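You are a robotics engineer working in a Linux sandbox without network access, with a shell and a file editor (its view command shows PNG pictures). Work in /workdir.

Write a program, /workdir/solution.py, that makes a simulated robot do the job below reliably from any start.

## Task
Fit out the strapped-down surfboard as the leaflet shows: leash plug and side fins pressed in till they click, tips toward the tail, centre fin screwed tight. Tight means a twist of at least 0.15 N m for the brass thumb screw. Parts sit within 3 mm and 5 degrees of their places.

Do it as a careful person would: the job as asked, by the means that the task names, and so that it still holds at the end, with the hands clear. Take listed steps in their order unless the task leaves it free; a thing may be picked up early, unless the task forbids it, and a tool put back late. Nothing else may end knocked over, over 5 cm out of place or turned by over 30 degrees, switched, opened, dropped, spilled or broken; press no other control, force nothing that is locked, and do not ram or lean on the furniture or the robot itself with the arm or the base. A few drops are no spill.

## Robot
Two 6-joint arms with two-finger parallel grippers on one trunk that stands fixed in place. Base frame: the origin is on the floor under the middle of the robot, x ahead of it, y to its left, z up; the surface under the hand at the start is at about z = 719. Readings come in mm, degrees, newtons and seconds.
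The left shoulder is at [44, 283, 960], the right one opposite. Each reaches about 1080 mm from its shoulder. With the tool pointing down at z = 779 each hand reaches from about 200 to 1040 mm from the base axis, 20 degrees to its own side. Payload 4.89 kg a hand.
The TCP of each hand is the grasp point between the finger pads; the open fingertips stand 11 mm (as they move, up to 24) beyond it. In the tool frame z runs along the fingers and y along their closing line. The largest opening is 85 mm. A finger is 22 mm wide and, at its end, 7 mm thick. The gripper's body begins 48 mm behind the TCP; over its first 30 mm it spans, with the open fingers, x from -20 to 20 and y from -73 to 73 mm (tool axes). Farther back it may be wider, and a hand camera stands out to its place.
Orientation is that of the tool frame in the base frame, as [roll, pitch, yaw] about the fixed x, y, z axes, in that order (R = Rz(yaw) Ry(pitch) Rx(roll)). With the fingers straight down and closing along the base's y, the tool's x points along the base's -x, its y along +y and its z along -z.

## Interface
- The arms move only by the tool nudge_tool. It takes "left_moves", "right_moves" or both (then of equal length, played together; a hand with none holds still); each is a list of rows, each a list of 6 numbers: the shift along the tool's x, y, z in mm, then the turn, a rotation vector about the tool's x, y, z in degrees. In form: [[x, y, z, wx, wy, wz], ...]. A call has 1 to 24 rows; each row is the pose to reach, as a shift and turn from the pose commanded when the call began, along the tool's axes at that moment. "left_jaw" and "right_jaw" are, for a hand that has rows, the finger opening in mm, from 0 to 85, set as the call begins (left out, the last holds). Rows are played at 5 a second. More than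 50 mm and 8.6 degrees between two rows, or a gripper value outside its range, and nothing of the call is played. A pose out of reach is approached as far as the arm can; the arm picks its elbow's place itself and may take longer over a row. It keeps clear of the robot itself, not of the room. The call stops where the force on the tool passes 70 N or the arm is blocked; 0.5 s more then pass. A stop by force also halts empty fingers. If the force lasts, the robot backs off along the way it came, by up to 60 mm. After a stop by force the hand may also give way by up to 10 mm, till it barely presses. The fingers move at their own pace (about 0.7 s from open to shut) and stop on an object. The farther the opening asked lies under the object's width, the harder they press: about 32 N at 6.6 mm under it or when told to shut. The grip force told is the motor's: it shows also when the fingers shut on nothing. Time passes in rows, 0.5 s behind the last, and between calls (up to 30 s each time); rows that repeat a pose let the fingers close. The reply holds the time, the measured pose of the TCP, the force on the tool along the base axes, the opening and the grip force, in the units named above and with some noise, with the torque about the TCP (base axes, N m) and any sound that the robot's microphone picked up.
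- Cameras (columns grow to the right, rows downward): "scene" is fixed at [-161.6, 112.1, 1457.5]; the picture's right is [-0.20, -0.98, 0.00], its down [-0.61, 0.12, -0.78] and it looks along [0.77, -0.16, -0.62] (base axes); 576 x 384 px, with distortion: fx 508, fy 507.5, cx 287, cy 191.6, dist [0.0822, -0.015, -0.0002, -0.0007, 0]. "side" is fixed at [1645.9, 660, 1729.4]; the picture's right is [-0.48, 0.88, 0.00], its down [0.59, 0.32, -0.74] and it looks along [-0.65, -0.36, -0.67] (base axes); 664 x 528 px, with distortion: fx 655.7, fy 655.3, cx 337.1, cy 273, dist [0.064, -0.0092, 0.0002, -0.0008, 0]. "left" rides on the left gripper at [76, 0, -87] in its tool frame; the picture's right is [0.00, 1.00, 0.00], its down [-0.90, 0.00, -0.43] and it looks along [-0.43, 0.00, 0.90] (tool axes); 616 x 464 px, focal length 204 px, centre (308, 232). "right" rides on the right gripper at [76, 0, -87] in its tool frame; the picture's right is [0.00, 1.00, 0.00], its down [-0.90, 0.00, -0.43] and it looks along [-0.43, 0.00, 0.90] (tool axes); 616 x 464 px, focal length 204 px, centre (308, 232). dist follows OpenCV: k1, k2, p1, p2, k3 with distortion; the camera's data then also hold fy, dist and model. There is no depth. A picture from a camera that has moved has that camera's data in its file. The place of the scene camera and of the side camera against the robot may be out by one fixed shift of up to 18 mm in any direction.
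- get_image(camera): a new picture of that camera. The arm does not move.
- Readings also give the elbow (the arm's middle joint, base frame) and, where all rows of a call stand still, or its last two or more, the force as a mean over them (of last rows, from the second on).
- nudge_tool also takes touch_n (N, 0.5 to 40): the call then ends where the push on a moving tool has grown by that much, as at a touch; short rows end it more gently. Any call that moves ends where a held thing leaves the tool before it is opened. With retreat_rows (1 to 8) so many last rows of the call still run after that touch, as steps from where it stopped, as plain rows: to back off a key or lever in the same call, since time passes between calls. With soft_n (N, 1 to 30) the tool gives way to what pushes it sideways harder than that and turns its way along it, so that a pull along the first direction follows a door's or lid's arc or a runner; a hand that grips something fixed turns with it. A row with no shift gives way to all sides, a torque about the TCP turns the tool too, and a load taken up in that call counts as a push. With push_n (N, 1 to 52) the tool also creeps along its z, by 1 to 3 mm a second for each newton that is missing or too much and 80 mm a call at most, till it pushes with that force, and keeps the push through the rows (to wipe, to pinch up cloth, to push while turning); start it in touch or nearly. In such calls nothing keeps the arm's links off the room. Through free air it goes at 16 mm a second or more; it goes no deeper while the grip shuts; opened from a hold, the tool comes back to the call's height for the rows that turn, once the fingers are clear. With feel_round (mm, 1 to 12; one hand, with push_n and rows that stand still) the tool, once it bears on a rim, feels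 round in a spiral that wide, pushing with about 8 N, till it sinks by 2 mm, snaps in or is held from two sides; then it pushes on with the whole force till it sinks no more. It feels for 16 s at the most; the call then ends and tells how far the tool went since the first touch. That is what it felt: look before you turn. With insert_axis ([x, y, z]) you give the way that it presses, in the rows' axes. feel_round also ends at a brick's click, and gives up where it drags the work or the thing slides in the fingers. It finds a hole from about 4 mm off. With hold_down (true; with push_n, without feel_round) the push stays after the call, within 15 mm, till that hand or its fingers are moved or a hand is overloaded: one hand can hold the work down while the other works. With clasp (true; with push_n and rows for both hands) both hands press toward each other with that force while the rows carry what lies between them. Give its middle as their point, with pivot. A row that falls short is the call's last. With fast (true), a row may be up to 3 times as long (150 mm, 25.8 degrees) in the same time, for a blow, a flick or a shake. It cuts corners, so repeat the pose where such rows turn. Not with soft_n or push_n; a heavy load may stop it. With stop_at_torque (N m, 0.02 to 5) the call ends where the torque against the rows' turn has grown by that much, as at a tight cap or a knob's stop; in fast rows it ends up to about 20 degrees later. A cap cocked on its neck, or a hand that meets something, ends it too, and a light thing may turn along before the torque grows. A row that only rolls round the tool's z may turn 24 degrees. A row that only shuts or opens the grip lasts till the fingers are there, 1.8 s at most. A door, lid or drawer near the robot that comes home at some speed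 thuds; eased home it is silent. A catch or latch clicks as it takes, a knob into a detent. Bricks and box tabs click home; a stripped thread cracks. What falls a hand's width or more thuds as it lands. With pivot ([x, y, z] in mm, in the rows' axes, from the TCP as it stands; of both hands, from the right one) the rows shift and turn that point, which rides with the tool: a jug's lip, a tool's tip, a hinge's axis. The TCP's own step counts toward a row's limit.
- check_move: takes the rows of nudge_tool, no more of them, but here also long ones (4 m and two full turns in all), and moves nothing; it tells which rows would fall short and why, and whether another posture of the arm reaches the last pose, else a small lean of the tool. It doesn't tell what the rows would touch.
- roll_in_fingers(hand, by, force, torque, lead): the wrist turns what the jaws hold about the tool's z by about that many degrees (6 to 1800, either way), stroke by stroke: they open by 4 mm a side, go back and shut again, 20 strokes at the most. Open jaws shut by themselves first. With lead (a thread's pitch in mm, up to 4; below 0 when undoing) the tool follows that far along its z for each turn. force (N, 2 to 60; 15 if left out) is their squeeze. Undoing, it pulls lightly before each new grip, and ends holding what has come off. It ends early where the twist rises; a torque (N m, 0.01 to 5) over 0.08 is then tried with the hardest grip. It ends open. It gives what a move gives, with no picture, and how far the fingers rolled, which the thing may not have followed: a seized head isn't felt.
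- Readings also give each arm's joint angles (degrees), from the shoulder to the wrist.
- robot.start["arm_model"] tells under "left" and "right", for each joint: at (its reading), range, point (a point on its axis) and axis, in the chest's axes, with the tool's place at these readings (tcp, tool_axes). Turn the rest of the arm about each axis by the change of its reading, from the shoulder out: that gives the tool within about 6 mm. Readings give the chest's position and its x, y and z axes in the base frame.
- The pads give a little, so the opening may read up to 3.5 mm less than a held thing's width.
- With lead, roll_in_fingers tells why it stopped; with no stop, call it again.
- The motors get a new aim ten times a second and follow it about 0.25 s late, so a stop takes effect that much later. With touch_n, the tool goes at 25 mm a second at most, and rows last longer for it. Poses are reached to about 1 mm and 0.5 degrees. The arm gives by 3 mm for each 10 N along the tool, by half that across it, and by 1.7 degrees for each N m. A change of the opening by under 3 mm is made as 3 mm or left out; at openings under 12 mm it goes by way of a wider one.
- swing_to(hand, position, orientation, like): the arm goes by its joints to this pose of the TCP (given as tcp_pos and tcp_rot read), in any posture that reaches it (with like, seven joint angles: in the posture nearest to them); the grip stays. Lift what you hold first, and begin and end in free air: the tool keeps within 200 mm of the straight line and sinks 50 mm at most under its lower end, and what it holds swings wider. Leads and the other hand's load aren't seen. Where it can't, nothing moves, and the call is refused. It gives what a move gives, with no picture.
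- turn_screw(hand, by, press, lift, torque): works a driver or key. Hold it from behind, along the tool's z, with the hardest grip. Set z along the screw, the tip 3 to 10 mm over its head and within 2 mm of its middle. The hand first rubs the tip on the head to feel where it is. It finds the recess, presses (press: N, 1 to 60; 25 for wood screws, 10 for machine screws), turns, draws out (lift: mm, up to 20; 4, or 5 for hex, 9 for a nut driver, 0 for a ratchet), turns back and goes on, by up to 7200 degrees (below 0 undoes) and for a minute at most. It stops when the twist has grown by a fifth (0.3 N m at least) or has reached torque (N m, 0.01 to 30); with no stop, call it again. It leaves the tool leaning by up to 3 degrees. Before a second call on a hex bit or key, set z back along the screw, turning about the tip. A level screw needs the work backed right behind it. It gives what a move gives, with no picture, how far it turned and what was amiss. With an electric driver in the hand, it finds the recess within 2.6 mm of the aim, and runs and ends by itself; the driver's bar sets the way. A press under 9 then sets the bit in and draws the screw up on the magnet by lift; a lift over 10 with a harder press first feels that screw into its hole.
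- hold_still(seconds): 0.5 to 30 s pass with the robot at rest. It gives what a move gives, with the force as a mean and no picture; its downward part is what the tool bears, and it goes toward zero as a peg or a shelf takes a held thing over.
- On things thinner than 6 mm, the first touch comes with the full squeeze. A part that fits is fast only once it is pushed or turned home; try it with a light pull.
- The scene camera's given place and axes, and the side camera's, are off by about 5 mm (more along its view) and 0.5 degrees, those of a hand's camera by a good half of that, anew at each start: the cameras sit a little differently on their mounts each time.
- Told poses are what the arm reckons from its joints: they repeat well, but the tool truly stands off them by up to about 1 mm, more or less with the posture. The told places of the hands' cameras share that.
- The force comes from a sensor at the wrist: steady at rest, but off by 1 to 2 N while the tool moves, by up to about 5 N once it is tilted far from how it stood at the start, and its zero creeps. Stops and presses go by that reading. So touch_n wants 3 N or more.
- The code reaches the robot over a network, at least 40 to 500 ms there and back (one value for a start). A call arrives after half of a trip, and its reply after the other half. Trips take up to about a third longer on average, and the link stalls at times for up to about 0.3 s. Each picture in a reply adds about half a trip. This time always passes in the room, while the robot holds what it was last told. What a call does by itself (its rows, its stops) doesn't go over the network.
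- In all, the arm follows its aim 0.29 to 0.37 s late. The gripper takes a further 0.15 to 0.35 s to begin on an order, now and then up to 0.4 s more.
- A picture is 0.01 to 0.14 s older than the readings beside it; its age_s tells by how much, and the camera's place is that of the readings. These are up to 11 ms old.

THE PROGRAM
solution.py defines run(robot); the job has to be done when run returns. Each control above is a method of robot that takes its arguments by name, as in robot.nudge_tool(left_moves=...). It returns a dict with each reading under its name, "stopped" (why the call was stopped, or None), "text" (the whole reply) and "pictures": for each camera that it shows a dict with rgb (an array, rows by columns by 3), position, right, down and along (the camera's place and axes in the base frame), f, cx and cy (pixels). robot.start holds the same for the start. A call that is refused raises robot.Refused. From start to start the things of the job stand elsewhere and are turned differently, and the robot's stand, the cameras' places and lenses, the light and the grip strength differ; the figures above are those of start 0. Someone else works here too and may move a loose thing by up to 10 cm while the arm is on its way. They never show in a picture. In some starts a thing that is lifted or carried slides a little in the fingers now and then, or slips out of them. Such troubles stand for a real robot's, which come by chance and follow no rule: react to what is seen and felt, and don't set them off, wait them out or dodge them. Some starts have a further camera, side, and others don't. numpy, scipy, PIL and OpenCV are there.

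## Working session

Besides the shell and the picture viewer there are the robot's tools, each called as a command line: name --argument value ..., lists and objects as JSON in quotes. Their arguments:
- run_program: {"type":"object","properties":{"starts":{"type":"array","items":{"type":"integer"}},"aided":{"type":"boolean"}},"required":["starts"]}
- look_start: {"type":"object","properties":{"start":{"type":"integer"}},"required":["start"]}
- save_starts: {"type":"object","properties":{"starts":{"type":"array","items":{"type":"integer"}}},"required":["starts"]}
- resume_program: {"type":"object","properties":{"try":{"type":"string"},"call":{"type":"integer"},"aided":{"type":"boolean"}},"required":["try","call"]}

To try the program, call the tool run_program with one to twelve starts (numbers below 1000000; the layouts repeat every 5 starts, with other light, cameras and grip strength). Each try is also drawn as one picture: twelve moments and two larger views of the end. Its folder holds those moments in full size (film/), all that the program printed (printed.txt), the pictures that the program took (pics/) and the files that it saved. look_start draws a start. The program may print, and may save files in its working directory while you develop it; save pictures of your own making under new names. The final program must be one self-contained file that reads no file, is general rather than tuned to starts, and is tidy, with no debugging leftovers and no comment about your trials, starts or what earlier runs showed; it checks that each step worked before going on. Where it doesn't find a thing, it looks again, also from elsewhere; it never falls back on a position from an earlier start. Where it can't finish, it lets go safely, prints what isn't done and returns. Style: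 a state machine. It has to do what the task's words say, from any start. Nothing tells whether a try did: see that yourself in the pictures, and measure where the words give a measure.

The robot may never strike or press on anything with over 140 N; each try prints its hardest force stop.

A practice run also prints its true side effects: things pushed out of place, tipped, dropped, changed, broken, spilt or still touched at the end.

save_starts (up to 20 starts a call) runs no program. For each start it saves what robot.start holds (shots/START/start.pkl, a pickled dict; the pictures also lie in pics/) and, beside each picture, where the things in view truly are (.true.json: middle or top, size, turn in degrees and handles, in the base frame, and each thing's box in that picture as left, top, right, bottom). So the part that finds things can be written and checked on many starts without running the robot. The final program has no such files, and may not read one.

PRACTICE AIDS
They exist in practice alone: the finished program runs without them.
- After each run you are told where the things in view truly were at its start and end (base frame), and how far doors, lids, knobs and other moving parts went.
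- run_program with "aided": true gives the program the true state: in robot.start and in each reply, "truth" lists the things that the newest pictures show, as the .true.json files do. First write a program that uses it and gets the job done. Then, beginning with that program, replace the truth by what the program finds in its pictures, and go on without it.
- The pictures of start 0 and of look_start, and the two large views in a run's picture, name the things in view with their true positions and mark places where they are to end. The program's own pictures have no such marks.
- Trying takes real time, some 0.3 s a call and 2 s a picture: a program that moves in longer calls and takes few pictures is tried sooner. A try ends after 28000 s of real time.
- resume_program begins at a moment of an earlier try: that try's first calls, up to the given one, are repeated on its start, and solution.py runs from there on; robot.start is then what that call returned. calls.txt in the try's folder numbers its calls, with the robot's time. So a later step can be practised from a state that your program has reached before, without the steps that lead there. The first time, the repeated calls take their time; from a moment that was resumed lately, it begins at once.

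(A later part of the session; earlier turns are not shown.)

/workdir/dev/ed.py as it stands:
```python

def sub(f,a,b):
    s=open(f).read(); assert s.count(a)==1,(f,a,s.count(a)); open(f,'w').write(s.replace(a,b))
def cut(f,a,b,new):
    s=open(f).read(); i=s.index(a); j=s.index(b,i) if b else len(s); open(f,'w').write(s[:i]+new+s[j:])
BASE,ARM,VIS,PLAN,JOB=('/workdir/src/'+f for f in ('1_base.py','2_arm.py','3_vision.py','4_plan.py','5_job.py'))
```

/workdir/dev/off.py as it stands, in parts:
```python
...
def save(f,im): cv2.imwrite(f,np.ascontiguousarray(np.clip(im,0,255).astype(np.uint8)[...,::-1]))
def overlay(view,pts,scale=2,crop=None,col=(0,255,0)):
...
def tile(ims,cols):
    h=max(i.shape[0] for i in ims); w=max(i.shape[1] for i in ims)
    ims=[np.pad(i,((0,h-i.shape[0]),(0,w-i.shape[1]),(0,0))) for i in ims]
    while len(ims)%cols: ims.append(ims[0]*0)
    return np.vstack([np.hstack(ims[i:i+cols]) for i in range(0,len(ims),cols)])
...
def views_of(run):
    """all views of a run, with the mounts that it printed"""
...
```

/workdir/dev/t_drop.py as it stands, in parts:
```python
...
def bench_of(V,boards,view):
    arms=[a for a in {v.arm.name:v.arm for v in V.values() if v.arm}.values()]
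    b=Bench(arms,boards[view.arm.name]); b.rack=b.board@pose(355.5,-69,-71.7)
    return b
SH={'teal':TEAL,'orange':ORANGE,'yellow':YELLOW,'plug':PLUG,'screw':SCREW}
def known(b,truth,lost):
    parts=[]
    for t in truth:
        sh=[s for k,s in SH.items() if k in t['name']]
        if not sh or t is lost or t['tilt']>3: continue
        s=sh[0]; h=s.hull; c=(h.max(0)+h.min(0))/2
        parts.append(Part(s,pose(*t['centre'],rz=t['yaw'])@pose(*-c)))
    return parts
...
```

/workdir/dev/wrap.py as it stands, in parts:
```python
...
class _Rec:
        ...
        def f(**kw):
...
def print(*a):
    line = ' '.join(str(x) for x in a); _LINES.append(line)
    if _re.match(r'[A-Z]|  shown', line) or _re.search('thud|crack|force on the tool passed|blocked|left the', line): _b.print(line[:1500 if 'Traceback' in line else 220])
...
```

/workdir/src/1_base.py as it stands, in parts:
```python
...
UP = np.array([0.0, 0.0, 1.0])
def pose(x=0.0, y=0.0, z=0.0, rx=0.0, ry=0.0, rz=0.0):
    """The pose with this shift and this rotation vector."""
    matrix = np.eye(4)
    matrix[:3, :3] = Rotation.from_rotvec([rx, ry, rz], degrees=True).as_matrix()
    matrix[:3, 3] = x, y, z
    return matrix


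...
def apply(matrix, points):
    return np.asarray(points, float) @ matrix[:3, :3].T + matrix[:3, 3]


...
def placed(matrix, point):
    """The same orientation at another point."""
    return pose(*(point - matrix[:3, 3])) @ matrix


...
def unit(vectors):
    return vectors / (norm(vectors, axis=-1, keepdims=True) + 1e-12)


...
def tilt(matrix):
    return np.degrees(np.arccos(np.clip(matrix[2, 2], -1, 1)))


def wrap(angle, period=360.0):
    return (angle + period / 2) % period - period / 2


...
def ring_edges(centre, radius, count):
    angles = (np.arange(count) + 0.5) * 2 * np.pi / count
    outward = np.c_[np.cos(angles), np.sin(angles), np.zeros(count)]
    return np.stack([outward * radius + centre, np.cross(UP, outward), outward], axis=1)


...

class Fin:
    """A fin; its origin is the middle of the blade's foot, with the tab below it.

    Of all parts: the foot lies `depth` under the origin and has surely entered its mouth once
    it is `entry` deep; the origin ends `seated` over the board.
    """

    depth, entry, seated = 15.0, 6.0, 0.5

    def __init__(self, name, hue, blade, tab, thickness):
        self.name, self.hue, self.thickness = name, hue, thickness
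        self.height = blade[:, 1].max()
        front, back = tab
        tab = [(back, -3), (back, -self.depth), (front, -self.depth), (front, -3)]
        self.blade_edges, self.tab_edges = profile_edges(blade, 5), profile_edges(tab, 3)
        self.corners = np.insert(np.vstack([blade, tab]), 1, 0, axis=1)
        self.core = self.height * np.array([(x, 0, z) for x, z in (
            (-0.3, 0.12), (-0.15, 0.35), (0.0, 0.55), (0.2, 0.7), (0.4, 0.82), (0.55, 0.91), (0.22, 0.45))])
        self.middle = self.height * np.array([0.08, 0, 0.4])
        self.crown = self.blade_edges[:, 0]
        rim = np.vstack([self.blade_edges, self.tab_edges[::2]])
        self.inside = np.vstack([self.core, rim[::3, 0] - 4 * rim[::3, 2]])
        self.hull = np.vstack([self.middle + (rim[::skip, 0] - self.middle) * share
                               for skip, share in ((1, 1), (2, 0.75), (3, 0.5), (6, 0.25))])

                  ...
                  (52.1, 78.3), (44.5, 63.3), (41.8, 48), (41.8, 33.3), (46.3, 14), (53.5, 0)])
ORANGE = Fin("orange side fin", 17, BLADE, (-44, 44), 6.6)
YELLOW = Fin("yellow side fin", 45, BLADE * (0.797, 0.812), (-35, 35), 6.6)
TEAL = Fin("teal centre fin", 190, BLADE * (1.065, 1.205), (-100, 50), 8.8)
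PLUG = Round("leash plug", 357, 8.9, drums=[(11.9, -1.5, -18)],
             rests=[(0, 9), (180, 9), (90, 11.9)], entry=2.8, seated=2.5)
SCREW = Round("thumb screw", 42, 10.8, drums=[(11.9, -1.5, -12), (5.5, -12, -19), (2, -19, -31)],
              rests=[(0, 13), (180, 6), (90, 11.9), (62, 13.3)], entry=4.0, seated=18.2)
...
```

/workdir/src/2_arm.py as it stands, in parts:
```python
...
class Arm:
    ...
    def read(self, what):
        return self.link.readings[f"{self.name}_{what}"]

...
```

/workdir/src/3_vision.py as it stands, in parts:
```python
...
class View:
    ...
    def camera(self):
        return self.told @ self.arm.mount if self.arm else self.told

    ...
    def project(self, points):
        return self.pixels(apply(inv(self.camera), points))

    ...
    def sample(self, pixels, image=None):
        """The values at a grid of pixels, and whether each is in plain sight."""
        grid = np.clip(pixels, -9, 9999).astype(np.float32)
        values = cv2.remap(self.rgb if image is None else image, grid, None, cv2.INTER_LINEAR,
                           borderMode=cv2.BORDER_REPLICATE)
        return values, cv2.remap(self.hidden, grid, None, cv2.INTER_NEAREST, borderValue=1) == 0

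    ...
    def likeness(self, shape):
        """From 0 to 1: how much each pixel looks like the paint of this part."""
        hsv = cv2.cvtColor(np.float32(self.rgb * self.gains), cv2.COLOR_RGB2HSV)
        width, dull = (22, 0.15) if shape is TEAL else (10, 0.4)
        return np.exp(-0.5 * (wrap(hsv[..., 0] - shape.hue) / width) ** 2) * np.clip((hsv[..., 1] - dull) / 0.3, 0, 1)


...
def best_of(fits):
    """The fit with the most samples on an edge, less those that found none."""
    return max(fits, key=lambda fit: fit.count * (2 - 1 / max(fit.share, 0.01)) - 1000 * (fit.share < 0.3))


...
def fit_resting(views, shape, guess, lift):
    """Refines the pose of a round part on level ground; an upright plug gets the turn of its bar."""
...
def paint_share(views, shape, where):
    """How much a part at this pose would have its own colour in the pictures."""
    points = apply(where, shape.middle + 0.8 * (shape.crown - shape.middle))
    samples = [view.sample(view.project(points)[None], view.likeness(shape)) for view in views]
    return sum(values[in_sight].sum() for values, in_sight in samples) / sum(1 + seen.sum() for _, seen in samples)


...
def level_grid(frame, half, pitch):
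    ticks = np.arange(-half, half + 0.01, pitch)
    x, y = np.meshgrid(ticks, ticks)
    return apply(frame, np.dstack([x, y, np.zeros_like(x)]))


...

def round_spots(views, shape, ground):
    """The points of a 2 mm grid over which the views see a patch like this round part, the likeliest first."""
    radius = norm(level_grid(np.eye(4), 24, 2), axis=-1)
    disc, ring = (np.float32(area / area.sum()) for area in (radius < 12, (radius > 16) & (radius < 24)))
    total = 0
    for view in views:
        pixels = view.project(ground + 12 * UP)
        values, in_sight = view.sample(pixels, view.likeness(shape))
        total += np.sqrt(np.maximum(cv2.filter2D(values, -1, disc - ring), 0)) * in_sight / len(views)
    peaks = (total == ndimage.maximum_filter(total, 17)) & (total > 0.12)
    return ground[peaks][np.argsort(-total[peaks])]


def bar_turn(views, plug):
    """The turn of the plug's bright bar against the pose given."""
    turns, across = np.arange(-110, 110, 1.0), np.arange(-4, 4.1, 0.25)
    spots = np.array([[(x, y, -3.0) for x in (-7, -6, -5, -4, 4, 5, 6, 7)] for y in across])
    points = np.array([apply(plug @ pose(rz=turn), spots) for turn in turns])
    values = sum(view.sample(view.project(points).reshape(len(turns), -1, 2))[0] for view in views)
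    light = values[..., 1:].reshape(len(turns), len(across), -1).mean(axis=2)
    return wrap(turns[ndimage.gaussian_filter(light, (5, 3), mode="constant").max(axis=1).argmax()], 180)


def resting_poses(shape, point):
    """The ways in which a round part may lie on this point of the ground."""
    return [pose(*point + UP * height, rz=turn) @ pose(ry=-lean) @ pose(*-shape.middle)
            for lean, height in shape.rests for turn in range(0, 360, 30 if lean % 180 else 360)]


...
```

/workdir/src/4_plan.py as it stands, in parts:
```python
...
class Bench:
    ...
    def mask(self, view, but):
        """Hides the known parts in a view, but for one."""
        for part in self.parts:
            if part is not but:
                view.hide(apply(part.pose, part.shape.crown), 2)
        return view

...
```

View /workdir/pics/a.png

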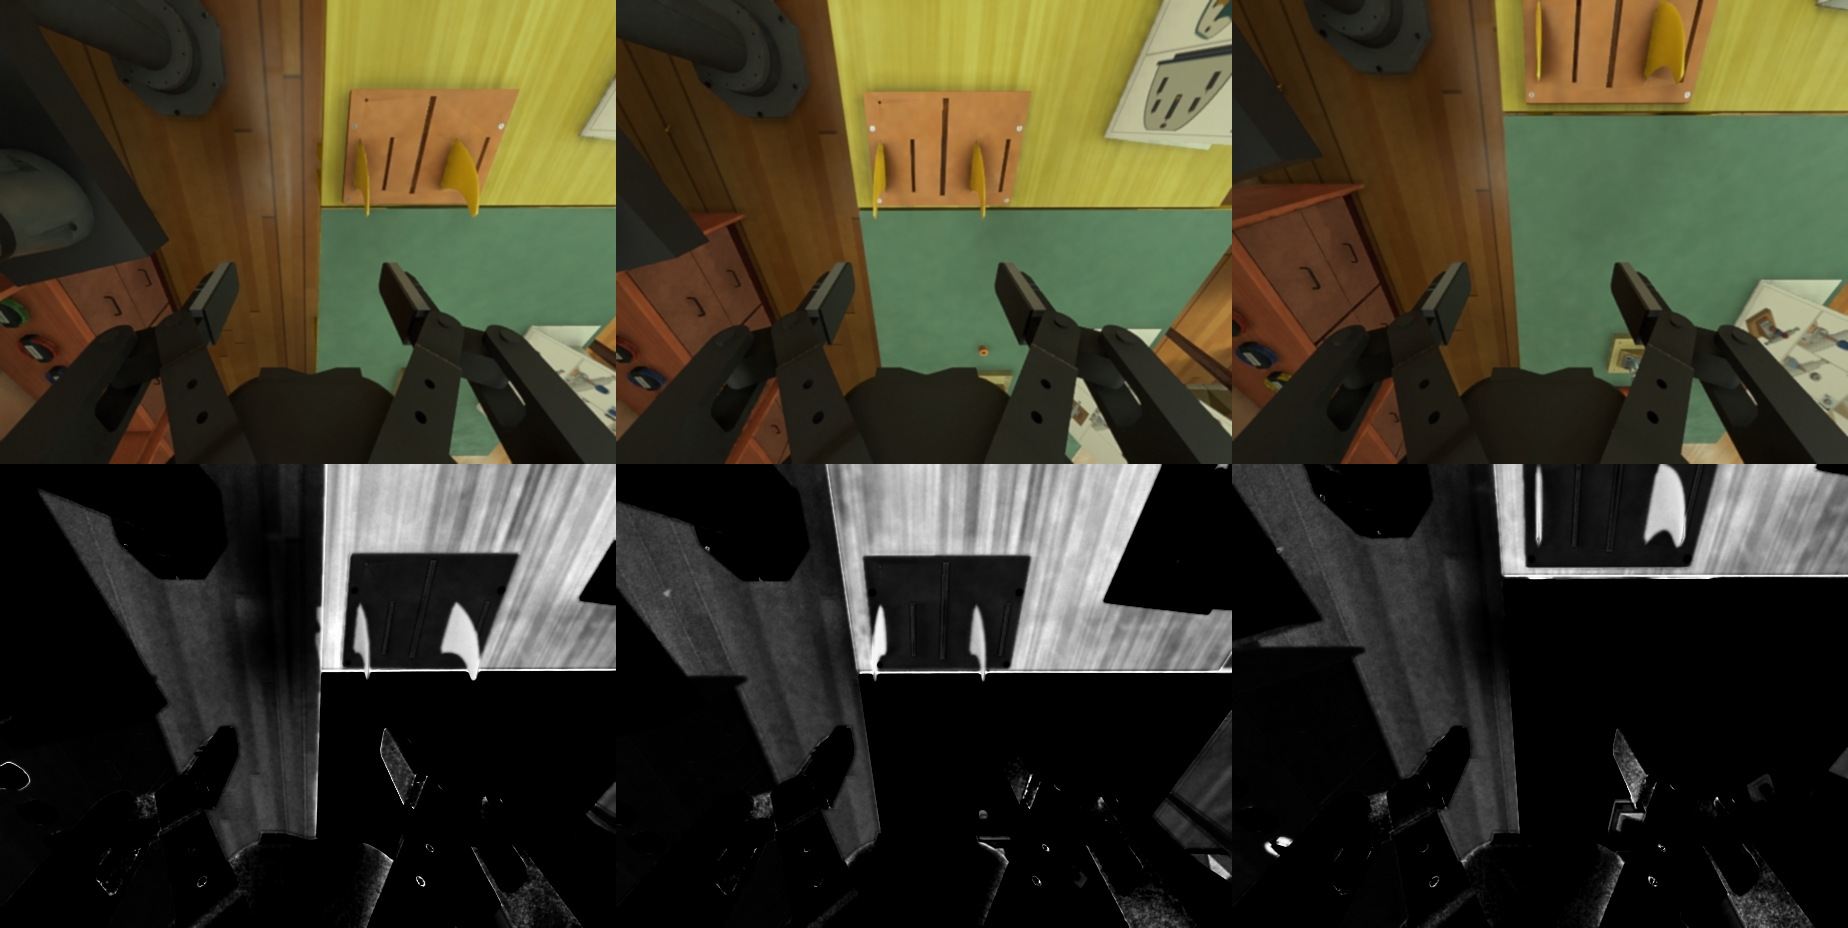

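```bash
cd /workdir && cat > /tmp/a.py <<'E'
exec(open('/workdir/dev/t_drop.py').read().split("if __name__")[0])
for n in range(14,32):
    run=('012' if n<20 else '013')+'_start%d'%n
    V,boards,log=views_of(run)
    S={k:[] for k in ('orange','yellow','plug','screw','teal','table','rack')}
    for v in V.values():
        if not v.arm or v.state=='calibrate' or not v.truth: continue
        b=bench_of(V,boards,v)
        hsv=cv2.cvtColor(np.float32(v.rgb*v.gains),cv2.COLOR_RGB2HSV); hsv[...,0]=(hsv[...,0]+60)%360-60
        P=[(k,apply(p.pose,p.shape.core)) for p in known(b,v.truth,None) for k in SH if SH[k] is p.shape and (isinstance(p.shape,Round) or abs(unit(apply(inv(p.pose),v.camera[:3,3])-p.shape.middle)[1])>0.3)]
        if v.state=='study_rack': P+=[('table',apply(b.board,[(x,y,-90) for x in (150,200) for y in (-100,-50,0)])),('rack',apply(b.rack,[(-90,y,0) for y in (30,60,90)]))]
        for k,pts in P:
            val,ok=v.sample(v.project(pts)[None],hsv)
            if ok.mean()>0.7: S[k].append(np.median(val[ok],axis=0))
    print(n,' | '.join('%s h%3.0f %3.0f %3.0f s%.2f %.2f'%(k[:2],*np.percentile(np.array(x)[:,0],(25,50,75)),*np.percentile(np.array(x)[:,1],(25,75))) for k,x in S.items() if x))
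E
python3 /tmp/a.py
```

```text
14 or h 12  13  14 s0.71 0.84 | ye h 33  37  38 s0.80 0.83 | pl h  4   5   8 s0.49 0.58 | sc h 36  38  44 s0.56 0.65 | ta h 25  25  25 s0.38 0.39 | ra h 38  38  38 s0.59 0.63
15 or h 21  22  23 s0.80 0.93 | ye h 40  43  44 s0.78 0.86 | pl h  6   7  11 s0.50 0.62 | sc h 38  39  41 s0.49 0.63 | te h186 187 191 s0.42 0.50 | ta h 14  14  18 s0.25 0.30 | ra h 36  37  37 s0.48 0.50
16 or h 12  13  15 s0.81 0.85 | ye h 35  37  37 s0.81 0.84 | pl h  2   3   4 s0.52 0.57 | sc h 36  38  40 s0.52 0.67 | te h172 174 177 s0.45 0.53 | ta h 38  38  38 s0.42 0.43 | ra h 17  17  18 s0.39 0.40
17 or h 15  16  17 s0.79 0.87 | ye h 37  39  40 s0.83 0.85 | pl h  4   8   9 s0.52 0.62 | sc h 37  39  42 s0.62 0.76 | ta h 30  30  30 s0.50 0.52 | ra h 41  41  41 s0.69 0.72
18 or h 14  17  19 s0.72 0.91 | ye h 39  40  41 s0.86 0.89 | pl h  1   3   8 s0.27 0.60 | sc h 40  41  42 s0.54 0.77 | te h185 186 187 s0.56 0.59 | ta h 40  40  40 s0.51 0.52 | ra h 41  41  41 s0.67 0.69
19 or h 19  20  23 s0.90 0.98 | ye h 38  40  40 s0.84 0.95 | pl h -5  -0   1 s0.52 0.56 | sc h 36  37  39 s0.60 0.66 | te h190 190 191 s0.50 0.52 | ta h 32  33  33 s0.45 0.47 | ra h  9   9   9 s0.35 0.37
20 or h 18  18  19 s0.90 0.91 | ye h 38  40  41 s0.86 0.87 | pl h  1   2   4 s0.48 0.55 | sc h 37  39  42 s0.54 0.65 | te h191 191 191 s0.52 0.52 | ta h 43  43  43 s0.47 0.49 | ra h  5   5   5 s0.33 0.36
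21 or h 15  18  20 s0.77 0.93 | ye h 39  40  40 s0.86 0.91 | pl h -5  -4   1 s0.43 0.53 | sc h 37  40  45 s0.49 0.70 | te h185 186 187 s0.43 0.53 | ta h 39  40  40 s0.48 0.52 | ra h 37  37  37 s0.46 0.50
22 or h 17  18  19 s0.82 0.90 | ye h 37  41  42 s0.84 0.88 | pl h  6   7   8 s0.48 0.60 | sc h 37  39  41 s0.52 0.64 | te h186 190 191 s0.49 0.54 | ta h 42  42  42 s0.52 0.55 | ra h 12  12  13 s0.40 0.44
23 or h 19  19  19 s0.92 0.96 | ye h 40  40  40 s0.91 0.93 | pl h  2   3   4 s0.54 0.60 | sc h 35  36  37 s0.58 0.75 | te h181 181 181 s0.47 0.53 | ta h 46  46  47 s0.61 0.62 | ra h 23  24  24 s0.60 0.61
24 or h 21  21  23 s0.81 0.94 | ye h 39  44  44 s0.84 0.90 | pl h  2   3   4 s0.48 0.61 | sc h 41  42  44 s0.60 0.70 | te h194 196 197 s0.53 0.59 | ta h 44  44  44 s0.41 0.42 | ra h 13  14  14 s0.35 0.37
25 or h 15  16  17 s0.76 0.89 | ye h 35  36  37 s0.81 0.82 | pl h  4   6   7 s0.54 0.63 | sc h 33  35  39 s0.56 0.67 | te h184 186 186 s0.39 0.47 | ta h 40  40  40 s0.52 0.53 | ra h 15  16  16 s0.45 0.47
26 or h 14  15  16 s0.67 0.81 | ye h 36  38  40 s0.74 0.82 | pl h -3  -2  -1 s0.49 0.55 | sc h 38  39  43 s0.49 0.63 | te h186 186 186 s0.44 0.48 | ta h 45  45  46 s0.48 0.50 | ra h 11  11  11 s0.49 0.54
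27 or h 16  17  18 s0.79 0.86 | ye h 39  39  41 s0.78 0.80 | pl h  2   3   6 s0.45 0.52 | sc h 42  43  47 s0.56 0.69 | te h188 188 189 s0.54 0.55 | ta h 27  27  28 s0.31 0.32 | ra h 33  34  34 s0.50 0.51
28 or h 15  19  19 s0.68 0.89 | ye h 36  37  39 s0.76 0.84 | pl h  9   9   9 s0.60 0.67 | sc h 36  38  41 s0.41 0.67 | te h185 187 187 s0.38 0.43 | ta h 30  30  30 s0.50 0.52 | ra h 27  27  27 s0.49 0.51
29 or h 14  17  18 s0.71 0.87 | ye h 37  38  40 s0.80 0.85 | pl h -2  -0   4 s0.43 0.55 | sc h 35  37  39 s0.53 0.64 | te h183 187 188 s0.46 0.53 | ra h 32  33  33 s0.59 0.62
30 or h 15  16  17 s0.83 0.89 | ye h 37  38  39 s0.80 0.88 | pl h  3   5   6 s0.57 0.61 | sc h 36  37  40 s0.47 0.65 | te h183 185 186 s0.50 0.53 | ta h 38  38  38 s0.47 0.50 | ra h 33  34  34 s0.51 0.54
31 or h 15  17  17 s0.79 0.88 | ye h 34  39  39 s0.78 0.85 | pl h  3   4   6 s0.47 0.55 | sc h 38  40  41 s0.50 0.66 | te h183 188 189 s0.44 0.50 | ta h 29  29  29 s0.55 0.56 | ra h 12  12  12 s0.39 0.41
```

```bash
cd /workdir && cat > /tmp/a.py <<'E'
exec(open('/workdir/dev/t_drop.py').read().split("if __name__")[0])
ims=[]
for n in range(14,32):
    run=('012' if n<20 else '013')+'_start%d'%n
    V,boards,log=views_of(run)
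    v=[v for v in V.values() if v.state=='study_rack'][1]
    t=[t for t in v.truth if 'screw' in t['name']][0]
    ims.append(overlay(v,np.array([t['centre']])+[0,0,0.],3,50,(0,0,255)))
save('/workdir/pics/a.png',tile(ims,6))
E
python3 /tmp/a.py; cat dev/t_start.py
```

```text
import sys,pickle,json,time,types
exec(''.join(open(f'/workdir/src/{f}').read() for f in ('1_base.py','2_arm.py','3_vision.py')))
np.set_printoptions(precision=1,suppress=True,linewidth=170)
for i in map(int,sys.argv[1:]):
    s=pickle.load(open(f'/workdir/shots/{i}/start.pkl','rb')); link=Link(types.SimpleNamespace(start=s)); arms={n:Arm(link,n) for n in('left','right')}
    T={t['name']:t for t in json.load(open(f'/workdir/shots/{i}/pics/000_scene.true.json'))['things']}; t=T['teal centre fin']
    true=pose(*t['centre'],rz=t['yaw'])@pose(8.5,0,-60)
    V={n:View(p,arms.get(n)) for n,p in s['pictures'].items()}; t0=time.time()
    F={n:find_board(v,800) for n,v in V.items()}
    print(i,' '.join(f"{n}:{six(inv(true)@f.pose)[[0,1,2,5]]} {f.share:.2f} {f.count}" for n,f in F.items() if f),round(time.time()-t0,1))
    b=(F['left'] or F['scene']).pose
    for use in (list(V),['scene','left','right']):
        vs=[V[n] for n in use]; t0=time.time()
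        r,o,sc=find_rack(vs,[white_balance(v,b) for v in vs],b@pose(100,0,RACK_OVER_TABLE-BOARD_OVER_TABLE),450,6,range(-180,180,10))
        print('     rack',six(inv(true)@r)[[0,1,2,5]],''.join(f.name[0] for f in o),round(float(sc),2),round(time.time()-t0,1),end='')
    print()
```

View /workdir/pics/a.png

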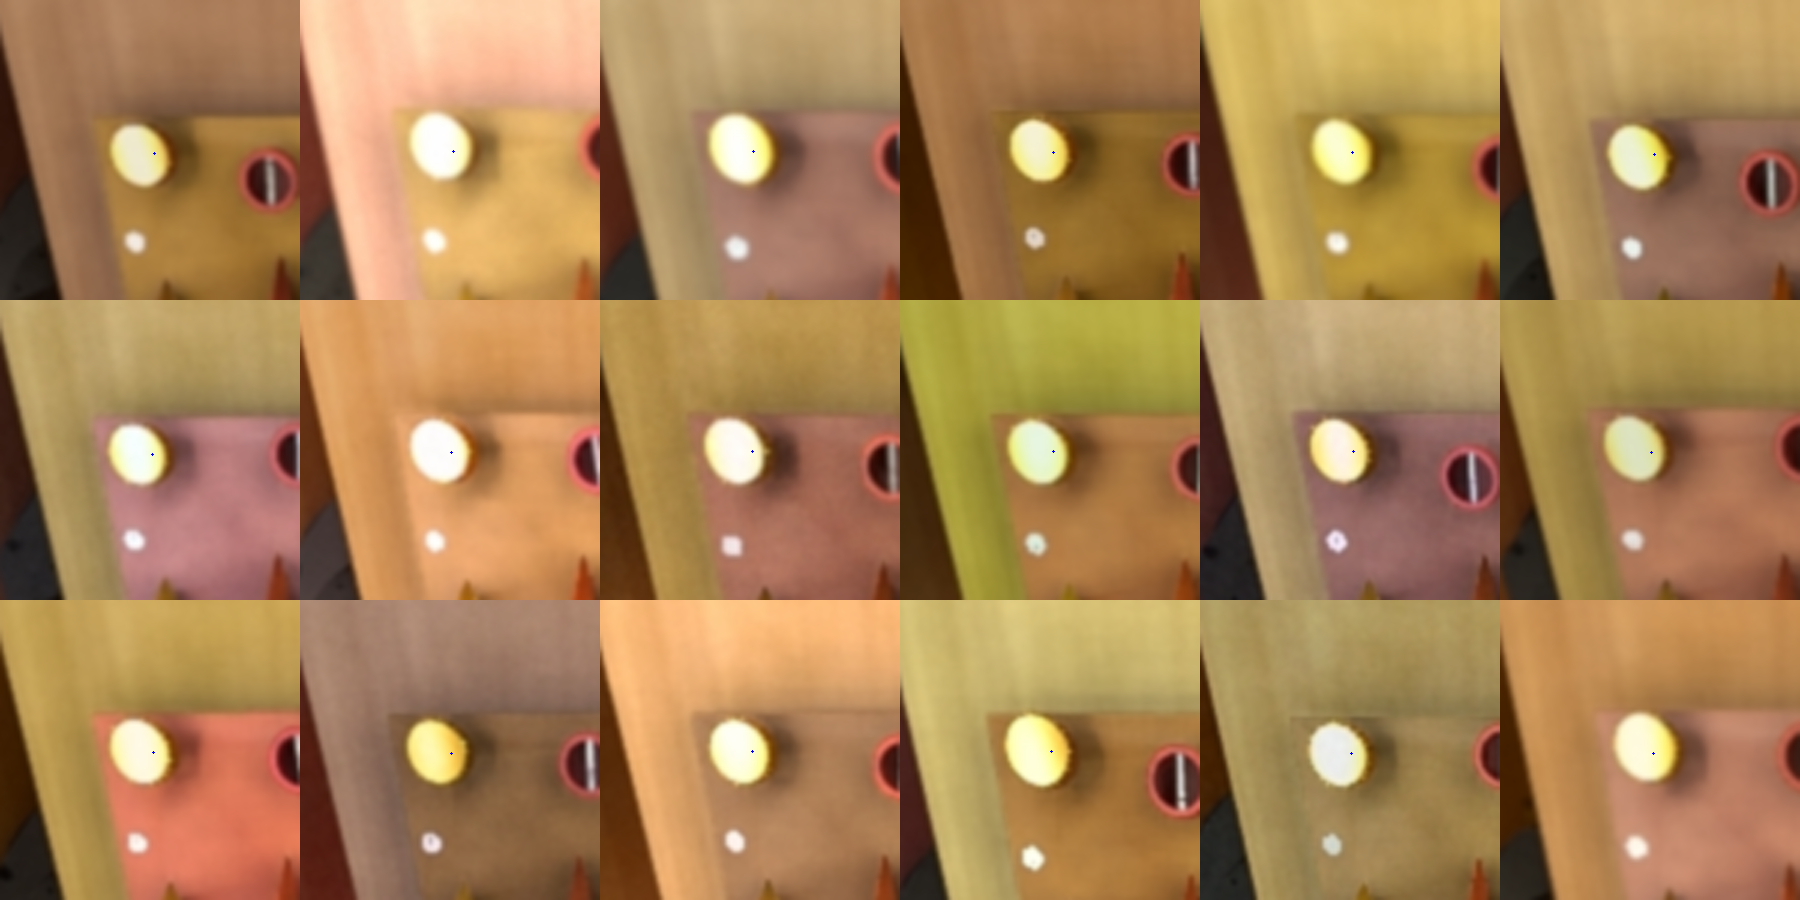

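```bash
cd /workdir && python3 - <<'E'
exec(open('dev/ed.py').read())
sub(VIS,'''        width, dull = (22, 0.15) if shape is TEAL else (10, 0.4)
        return np.exp(-0.5 * (wrap(hsv[..., 0] - shape.hue) / width) ** 2) * np.clip((hsv[..., 1] - dull) / 0.3, 0, 1)
''','''        hue, width, dull = shape.paint
        return np.exp(-0.5 * (wrap(hsv[..., 0] - hue) / width) ** 2) * np.clip((hsv[..., 1] - dull) / 0.25, 0, 1)
''')
s=open(BASE).read()
s=s.replace('name, hue,','name, paint,').replace('self.hue','self.paint')
s=s.replace('"orange side fin", 17,','"orange side fin", Paint(16, 9, 0.48),').replace('"yellow side fin", 45,','"yellow side fin", Paint(40, 9, 0.55),').replace('"teal centre fin", 190,','"teal centre fin", Paint(187, 22, 0.15),').replace('"leash plug", 357,','"leash plug", Paint(2, 10, 0.3),').replace('"thumb screw", 42,','"thumb screw", Paint(39, 10, 0.35),')
s=s.replace('''class Fin:
''','''# The hue of a paint, how far it may stray, and the saturation under which a pixel is too dull for it.
Paint = namedtuple("Paint", "hue width dull")


class Fin:
''')
open(BASE,'w').write(s)
cut(VIS,'def round_spots(','def bar_turn','''def round_spots(views, shape, ground):
    """The points of a 2 mm grid over which the views see a patch like this round part, the likeliest first."""
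    radius = norm(level_grid(np.eye(4), 26, 2), axis=-1)
    disc, ring = (np.float32(area / area.sum()) for area in (radius < 12, (radius > 18) & (radius < 26)))
    total, sightings = 0, 0.5
    for view in views:
        pixels = view.project(ground + 12 * UP)
        colours, in_sight = view.sample(pixels)
        around = np.float32(cv2.medianBlur(np.uint8(colours), 31))
        odd = np.minimum(4 * norm(colours - around, axis=-1) / (norm(around, axis=-1) + 20), 1) * in_sight
        odd *= 0.5 + 0.5 * view.sample(pixels, view.likeness(shape))[0]
        total += np.sqrt(np.maximum(cv2.filter2D(odd, -1, disc - 1.5 * ring), 0)) * in_sight
        sightings += in_sight
    total /= sightings
    peaks = (total == ndimage.maximum_filter(total, 17)) & (total > 0.2)
    return ground[peaks][np.argsort(-total[peaks])]


''')
E
cat > dev/t_round.py <<'E'
exec(open('/workdir/dev/t_drop.py').read().split("if __name__")[0])
def trial(run,pick,shapes):
    V,boards,log=views_of(run)
    vs=pick(V); b=bench_of(V,boards,vs[0])
    T=list({(t['name'],tuple(t['centre'])):t for v in vs for t in v.truth}.values())
    b.parts=[p for p in known(b,T,None) if isinstance(p.shape,Fin)]
    for v in vs: b.mask(v,None)
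    for sh in shapes:
        t=[t for t in T if sh.name in t['name']][0]; c=np.array(t['centre'])
        ground=b.ground(level_grid(placed(b.board,c)@pose(-60,40),260,2)); t0=time.time()
        spots=round_spots(vs,sh,ground); d=norm((spots-c)[:,:2],axis=1); t1=time.time()
        fits=[best_of([fit_resting(vs,sh,p,1.5) for p in resting_poses(sh,s)]) for s in spots[:4]]
        print(run,sh.name,'t',t['tilt'],'rank',d.argmin(),'of',len(spots),'d %.0f'%d.min(),'%.1f %.1f'%(t1-t0,time.time()-t1),' | '.join('%.2f %d p%.2f t%d'%(f.share,f.count,paint_share(vs,sh,f.pose),round(tilt(f.pose))) for f in fits))
trial('012_start16',lambda V:[v for i,v in V.items() if v.state=='search' and v.arm][:3],[PLUG])
trial('012_start19',lambda V:[v for i,v in V.items() if v.state=='search' and v.arm][:3],[PLUG])
trial('013_start28',lambda V:[v for i,v in V.items() if v.state=='search' and v.arm][:3],[PLUG])
for n in range(14,32,2):
    trial(('012' if n<20 else '013')+'_start%d'%n,lambda V:[v for v in V.values() if v.state=='study_rack'],[PLUG,SCREW])
E
python3 dev/t_round.py; python3 dev/t_drop.py | grep -v "fin pose" | grep "start\|\*"
```

```text
012_start16 leash plug t 0 rank 0 of 35 d 3 0.1 2.9 0.79 135 p0.76 t0 | 0.39 17 p0.48 t180 | 0.14 5 p0.64 t180 | 0.35 28 p0.48 t90
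012_start19 leash plug t 180 rank 28 of 31 d 12 0.1 3.4 0.74 80 p0.00 t90 | 0.32 16 p0.00 t180 | 0.49 28 p0.00 t180 | 0.30 32 p0.00 t90
013_start28 leash plug t 180 rank 0 of 32 d 0 0.1 2.7 0.76 129 p0.69 t0 | 0.62 92 p0.07 t90 | 0.49 61 p0.09 t90 | 0.45 32 p0.07 t90
012_start14 leash plug t 0 rank 0 of 29 d 0 0.1 2.8 0.91 156 p0.71 t0 | 0.53 30 p0.00 t90 | 0.66 25 p0.00 t180 | 0.57 40 p0.00 t90
012_start14 thumb screw t 0 rank 5 of 28 d 6 0.1 5.4 0.57 37 p0.83 t180 | 0.55 62 p0.78 t62 | 0.49 61 p0.88 t62 | 0.57 56 p0.78 t62
012_start16 leash plug t 0 rank 0 of 30 d 2 0.1 2.7 0.91 158 p0.64 t0 | 0.26 9 p0.35 t180 | 0.47 46 p0.40 t90 | 0.14 3 p0.54 t180
012_start16 thumb screw t 0 rank 0 of 30 d 2 0.1 5.7 0.88 156 p0.63 t0 | 0.73 128 p0.01 t0 | 0.21 12 p0.11 t180 | 0.56 33 p0.35 t90
012_start18 leash plug t 0 rank 0 of 31 d 0 0.1 3.1 0.92 158 p0.72 t0 | 0.50 18 p0.00 t180 | 0.62 110 p0.00 t0 | 0.36 12 p0.01 t180
012_start18 thumb screw t 0 rank 1 of 35 d 12 0.1 6.0 0.62 66 p0.93 t62 | 0.55 133 p0.82 t62 | 0.48 66 p0.92 t90 | 0.55 88 p0.62 t62
013_start20 leash plug t 0 rank 0 of 38 d 0 0.1 2.7 0.89 154 p0.69 t0 | 0.41 12 p0.58 t180 | 0.35 8 p0.54 t180 | 0.52 55 p0.49 t90
013_start20 thumb screw t 0 rank 0 of 30 d 0 0.1 6.0 0.90 161 p0.58 t0 | 0.51 55 p0.51 t62 | 0.69 48 p0.57 t62 | 0.50 83 p0.36 t90
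013_start22 leash plug t 0 rank 0 of 35 d 0 0.1 2.7 0.96 165 p0.60 t0 | 0.45 25 p0.46 t90 | 0.45 42 p0.52 t90 | 0.43 12 p0.50 t180
013_start22 thumb screw t 0 rank 0 of 32 d 3 0.1 6.3 0.86 158 p0.58 t0 | 0.64 37 p0.69 t90 | 0.21 24 p0.39 t180 | 0.80 140 p0.01 t0
013_start24 leash plug t 0 rank 0 of 32 d 3 0.1 2.6 0.91 153 p0.70 t0 | 0.42 10 p0.56 t180 | 0.60 26 p0.40 t90 | 0.47 19 p0.52 t90
013_start24 thumb screw t 0 rank 0 of 30 d 2 0.1 6.4 0.90 162 p0.64 t0 | 0.77 129 p0.00 t0 | 0.66 40 p0.28 t90 | 0.54 55 p0.34 t62
013_start26 leash plug t 0 rank 1 of 31 d 3 0.1 3.1 0.54 25 p0.69 t90 | 0.94 160 p0.69 t0 | 0.59 20 p0.73 t90 | 0.55 73 p0.50 t90
013_start26 thumb screw t 0 rank 0 of 35 d 2 0.1 6.0 0.93 166 p0.59 t0 | 0.47 42 p0.52 t90 | 0.67 34 p0.56 t62 | 0.35 27 p0.52 t180
013_start28 leash plug t 0 rank 0 of 32 d 0 0.1 3.0 0.91 159 p0.71 t0 | 0.70 121 p0.01 t0 | 0.33 10 p0.10 t180 | 0.58 38 p0.04 t90
013_start28 thumb screw t 0 rank 0 of 31 d 2 0.1 6.4 0.91 161 p0.67 t0 | 0.71 125 p0.01 t0 | 0.66 55 p0.47 t62 | 0.55 69 p0.21 t0
013_start30 leash plug t 0 rank 0 of 34 d 0 0.1 2.9 0.94 163 p0.71 t0 | 0.68 119 p0.00 t0 | 0.65 42 p0.01 t90 | 0.66 23 p0.02 t90
013_start30 thumb screw t 0 rank 0 of 34 d 4 0.1 5.7 0.92 162 p0.61 t0 | 0.64 50 p0.67 t62 | 0.43 53 p0.72 t62 | 0.56 68 p0.49 t0
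012_start19 137 time 1.2 0.4 truth [770.0, 240.0, 872.0] -121.0 0
      [783.8  265.14 834.12] y-132 t138 0.48 133 paint 0.34 *
013_start20 150 time 1.3 0.4 truth [852.0, 107.0, 812.0] -128.0 91
      [851.3  105.57 811.52] y-129 t91 0.99 293 paint 0.80 *
013_start20 169 time 1.2 0.4 truth [509.0, -203.0, 787.0] -129.0 0
      [ 506.96 -205.09  790.92] y-129 t1 0.86 247 paint 0.84 *
013_start20 188 time 1.1 0.4 truth [378.0, -51.0, 799.0] -120.0 38
      [376.89 -52.29 800.57] y-121 t36 0.88 180 paint 0.70 *
013_start21 225 time 1.3 0.5 truth [792.0, 446.0, 808.0] -137.0 91
      [790.56 445.1  808.56] y-137 t91 0.95 271 paint 0.85 *
013_start23 253 time 1.2 0.5 truth [558.0, -507.0, 779.0] -104.0 0
      [ 556.25 -510.6   784.39] y-104 t2 0.82 199 paint 0.73 *
013_start31 179 time 1.3 0.5 truth [559.0, -136.0, 789.0] -121.0 9
      [ 558.6  -136.32  791.19] y-121 t9 0.81 242 paint 0.73 *
```

```bash
cd /workdir && python3 - <<'E'
exec(open('dev/ed.py').read())
cut(VIS,'def round_spots(','def bar_turn','''def round_spots(views, shape, ground):
    """The points of a grid over which two views see a patch like this round part, the likeliest first."""
    middles = ground + 12 * UP
    scores = []
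    for view in views:
        ray = unit(middles - view.camera[:3, 3])
        across = unit(np.cross(ray, view.camera[:3, 1]))
        paint, bounded, painted = view.likeness(shape), 0, 0
        for x, y, _ in ring_edges((0, 0, 0), 1, 12)[:, 0]:
            inner, outer = (view.project(middles + radius * (x * across + y * np.cross(ray, across))) for radius in (8.5, 17))
            (within, in_sight), (around, _) = view.sample(inner), view.sample(outer)
            bounded += np.minimum(5 * norm(within - around, axis=-1) / (norm(around, axis=-1) + 20), 1) * in_sight / 12
            painted += view.sample(inner, paint)[0] * (1 - 0.5 * view.sample(outer, paint)[0]) / 12
        scores.append(cv2.blur(bounded ** 3 * (0.1 + np.minimum(painted, 0.4)), (2, 2)))
    total = np.sort(scores, axis=0)[-2:].prod(axis=0)
    peaks = (total == ndimage.maximum_filter(total, 13)) & (total > 0.002)
    print('  spots', -np.sort(-total[peaks])[:6] * 100)  # DBG
    return ground[peaks][np.argsort(-total[peaks])]


''')
E
sed -i 's/260,2)); t0/260,3)); t0/; s/spots\[:4\]/spots[:2]/' dev/t_round.py; python3 dev/t_round.py
```

```text
  spots [14.97  5.35  4.6   3.87  3.3   2.7 ]
012_start16 leash plug t 0 rank 0 of 18 d 3 0.2 1.5 0.79 135 p0.76 t0 | 0.49 22 p0.50 t180
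  spots [3.11 3.09 2.41 2.23 1.42 1.1 ]
012_start19 leash plug t 180 rank 9 of 18 d 47 0.3 1.6 0.59 112 p0.10 t90 | 0.59 116 p0.17 t0
  spots [24.85  0.94  0.86  0.57  0.22  0.22]
013_start28 leash plug t 180 rank 0 of 7 d 2 0.2 1.3 0.78 132 p0.69 t0 | 0.76 134 p0.00 t0
  spots [23.06  1.02  0.89  0.74  0.62  0.48]
012_start14 leash plug t 0 rank 0 of 16 d 2 0.3 1.7 0.90 154 p0.72 t0 | 0.71 124 p0.00 t0
  spots [16.67 11.44  8.05  7.38  6.93  6.73]
012_start14 thumb screw t 0 rank 0 of 18 d 14 0.3 3.0 0.65 149 p0.75 t62 | 0.49 64 p0.88 t62
  spots [17.64  4.92  3.92  2.96  2.75  2.71]
012_start16 leash plug t 0 rank 0 of 18 d 5 0.3 1.6 0.70 104 p0.62 t90 | 0.42 45 p0.37 t90
  spots [24.54  1.54  1.54  1.21  1.01  0.81]
012_start16 thumb screw t 0 rank 0 of 19 d 2 0.2 3.0 0.88 156 p0.63 t0 | 0.30 57 p0.46 t62
  spots [24.74  1.46  1.38  0.73  0.48  0.37]
012_start18 leash plug t 0 rank 0 of 13 d 2 0.3 1.6 0.92 159 p0.72 t0 | 0.37 26 p0.12 t180
  spots [15.45  8.58  8.54  6.64  6.19  5.7 ]
012_start18 thumb screw t 0 rank 0 of 27 d 17 0.2 3.1 0.55 108 p0.92 t90 | 0.59 70 p0.87 t0
  spots [18.58  4.87  3.81  3.75  3.63  3.09]
013_start20 leash plug t 0 rank 0 of 24 d 5 0.3 1.5 0.73 126 p0.70 t0 | 0.43 27 p0.44 t90
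  spots [20.34  6.01  1.26  1.2   1.06  0.82]
013_start20 thumb screw t 0 rank 0 of 22 d 2 0.2 3.0 0.90 160 p0.58 t0 | 0.37 77 p0.38 t62
  spots [16.6   4.35  4.31  4.07  3.9   3.12]
013_start22 leash plug t 0 rank 0 of 16 d 2 0.2 1.5 0.96 166 p0.60 t0 | 0.51 53 p0.40 t90
  spots [14.9   1.94  1.62  1.49  1.49  0.99]
013_start22 thumb screw t 0 rank 0 of 37 d 6 0.2 3.3 0.81 147 p0.58 t0 | 0.34 61 p0.33 t62
  spots [18.12  3.43  3.36  2.98  2.85  1.81]
013_start24 leash plug t 0 rank 0 of 21 d 2 0.3 1.6 0.91 154 p0.70 t0 | 0.62 39 p0.22 t90
  spots [23.15  0.88  0.72  0.67  0.58  0.58]
013_start24 thumb screw t 0 rank 0 of 17 d 2 0.3 3.1 0.90 164 p0.64 t0 | 0.63 108 p0.00 t0
  spots [17.63 11.23 10.02  5.81  5.79  5.05]
013_start26 leash plug t 0 rank 0 of 14 d 3 0.2 1.5 0.94 160 p0.69 t0 | 0.56 35 p0.55 t90
  spots [20.24  1.93  1.54  1.47  1.31  1.3 ]
013_start26 thumb screw t 0 rank 0 of 38 d 2 0.2 2.9 0.93 167 p0.59 t0 | 0.56 65 p0.10 t62
  spots [22.81  1.16  0.76  0.65  0.55  0.41]
013_start28 leash plug t 0 rank 0 of 10 d 1 0.2 1.6 0.93 161 p0.71 t0 | 0.69 120 p0.01 t0
  spots [23.76  2.94  2.66  2.58  2.51  1.96]
013_start28 thumb screw t 0 rank 0 of 29 d 2 0.2 2.9 0.91 161 p0.67 t0 | 0.33 66 p0.29 t62
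  spots [21.84  0.97  0.59  0.54  0.34  0.23]
013_start30 leash plug t 0 rank 0 of 7 d 1 0.2 1.5 0.94 163 p0.71 t0 | 0.68 119 p0.00 t0
  spots [20.64 11.18  7.43  6.88  5.14  3.84]
013_start30 thumb screw t 0 rank 0 of 30 d 2 0.2 2.8 0.91 161 p0.61 t0 | 0.64 41 p0.54 t180
```

```bash
cd /workdir && cat > /tmp/a.py <<'E'
exec(open('/workdir/dev/t_drop.py').read().split("if __name__")[0])
ims=[]
for run,st,k in (('012_start19','search','plug'),('013_start28','search','plug'),('012_start14','study_rack','screw'),('012_start18','study_rack','screw')):
    V,boards,log=views_of(run)
    vs=[v for v in V.values() if v.state==st and v.arm][:3]
    t=[t for v in vs for t in v.truth if k in t['name']][0]
    ims+=[overlay(v,np.array([t['centre']])+[0,0,0.],3,50,(0,0,255)) for v in vs]
save('/workdir/pics/a.png',tile(ims,6))
E
python3 /tmp/a.py
```

```text
(no output)
```

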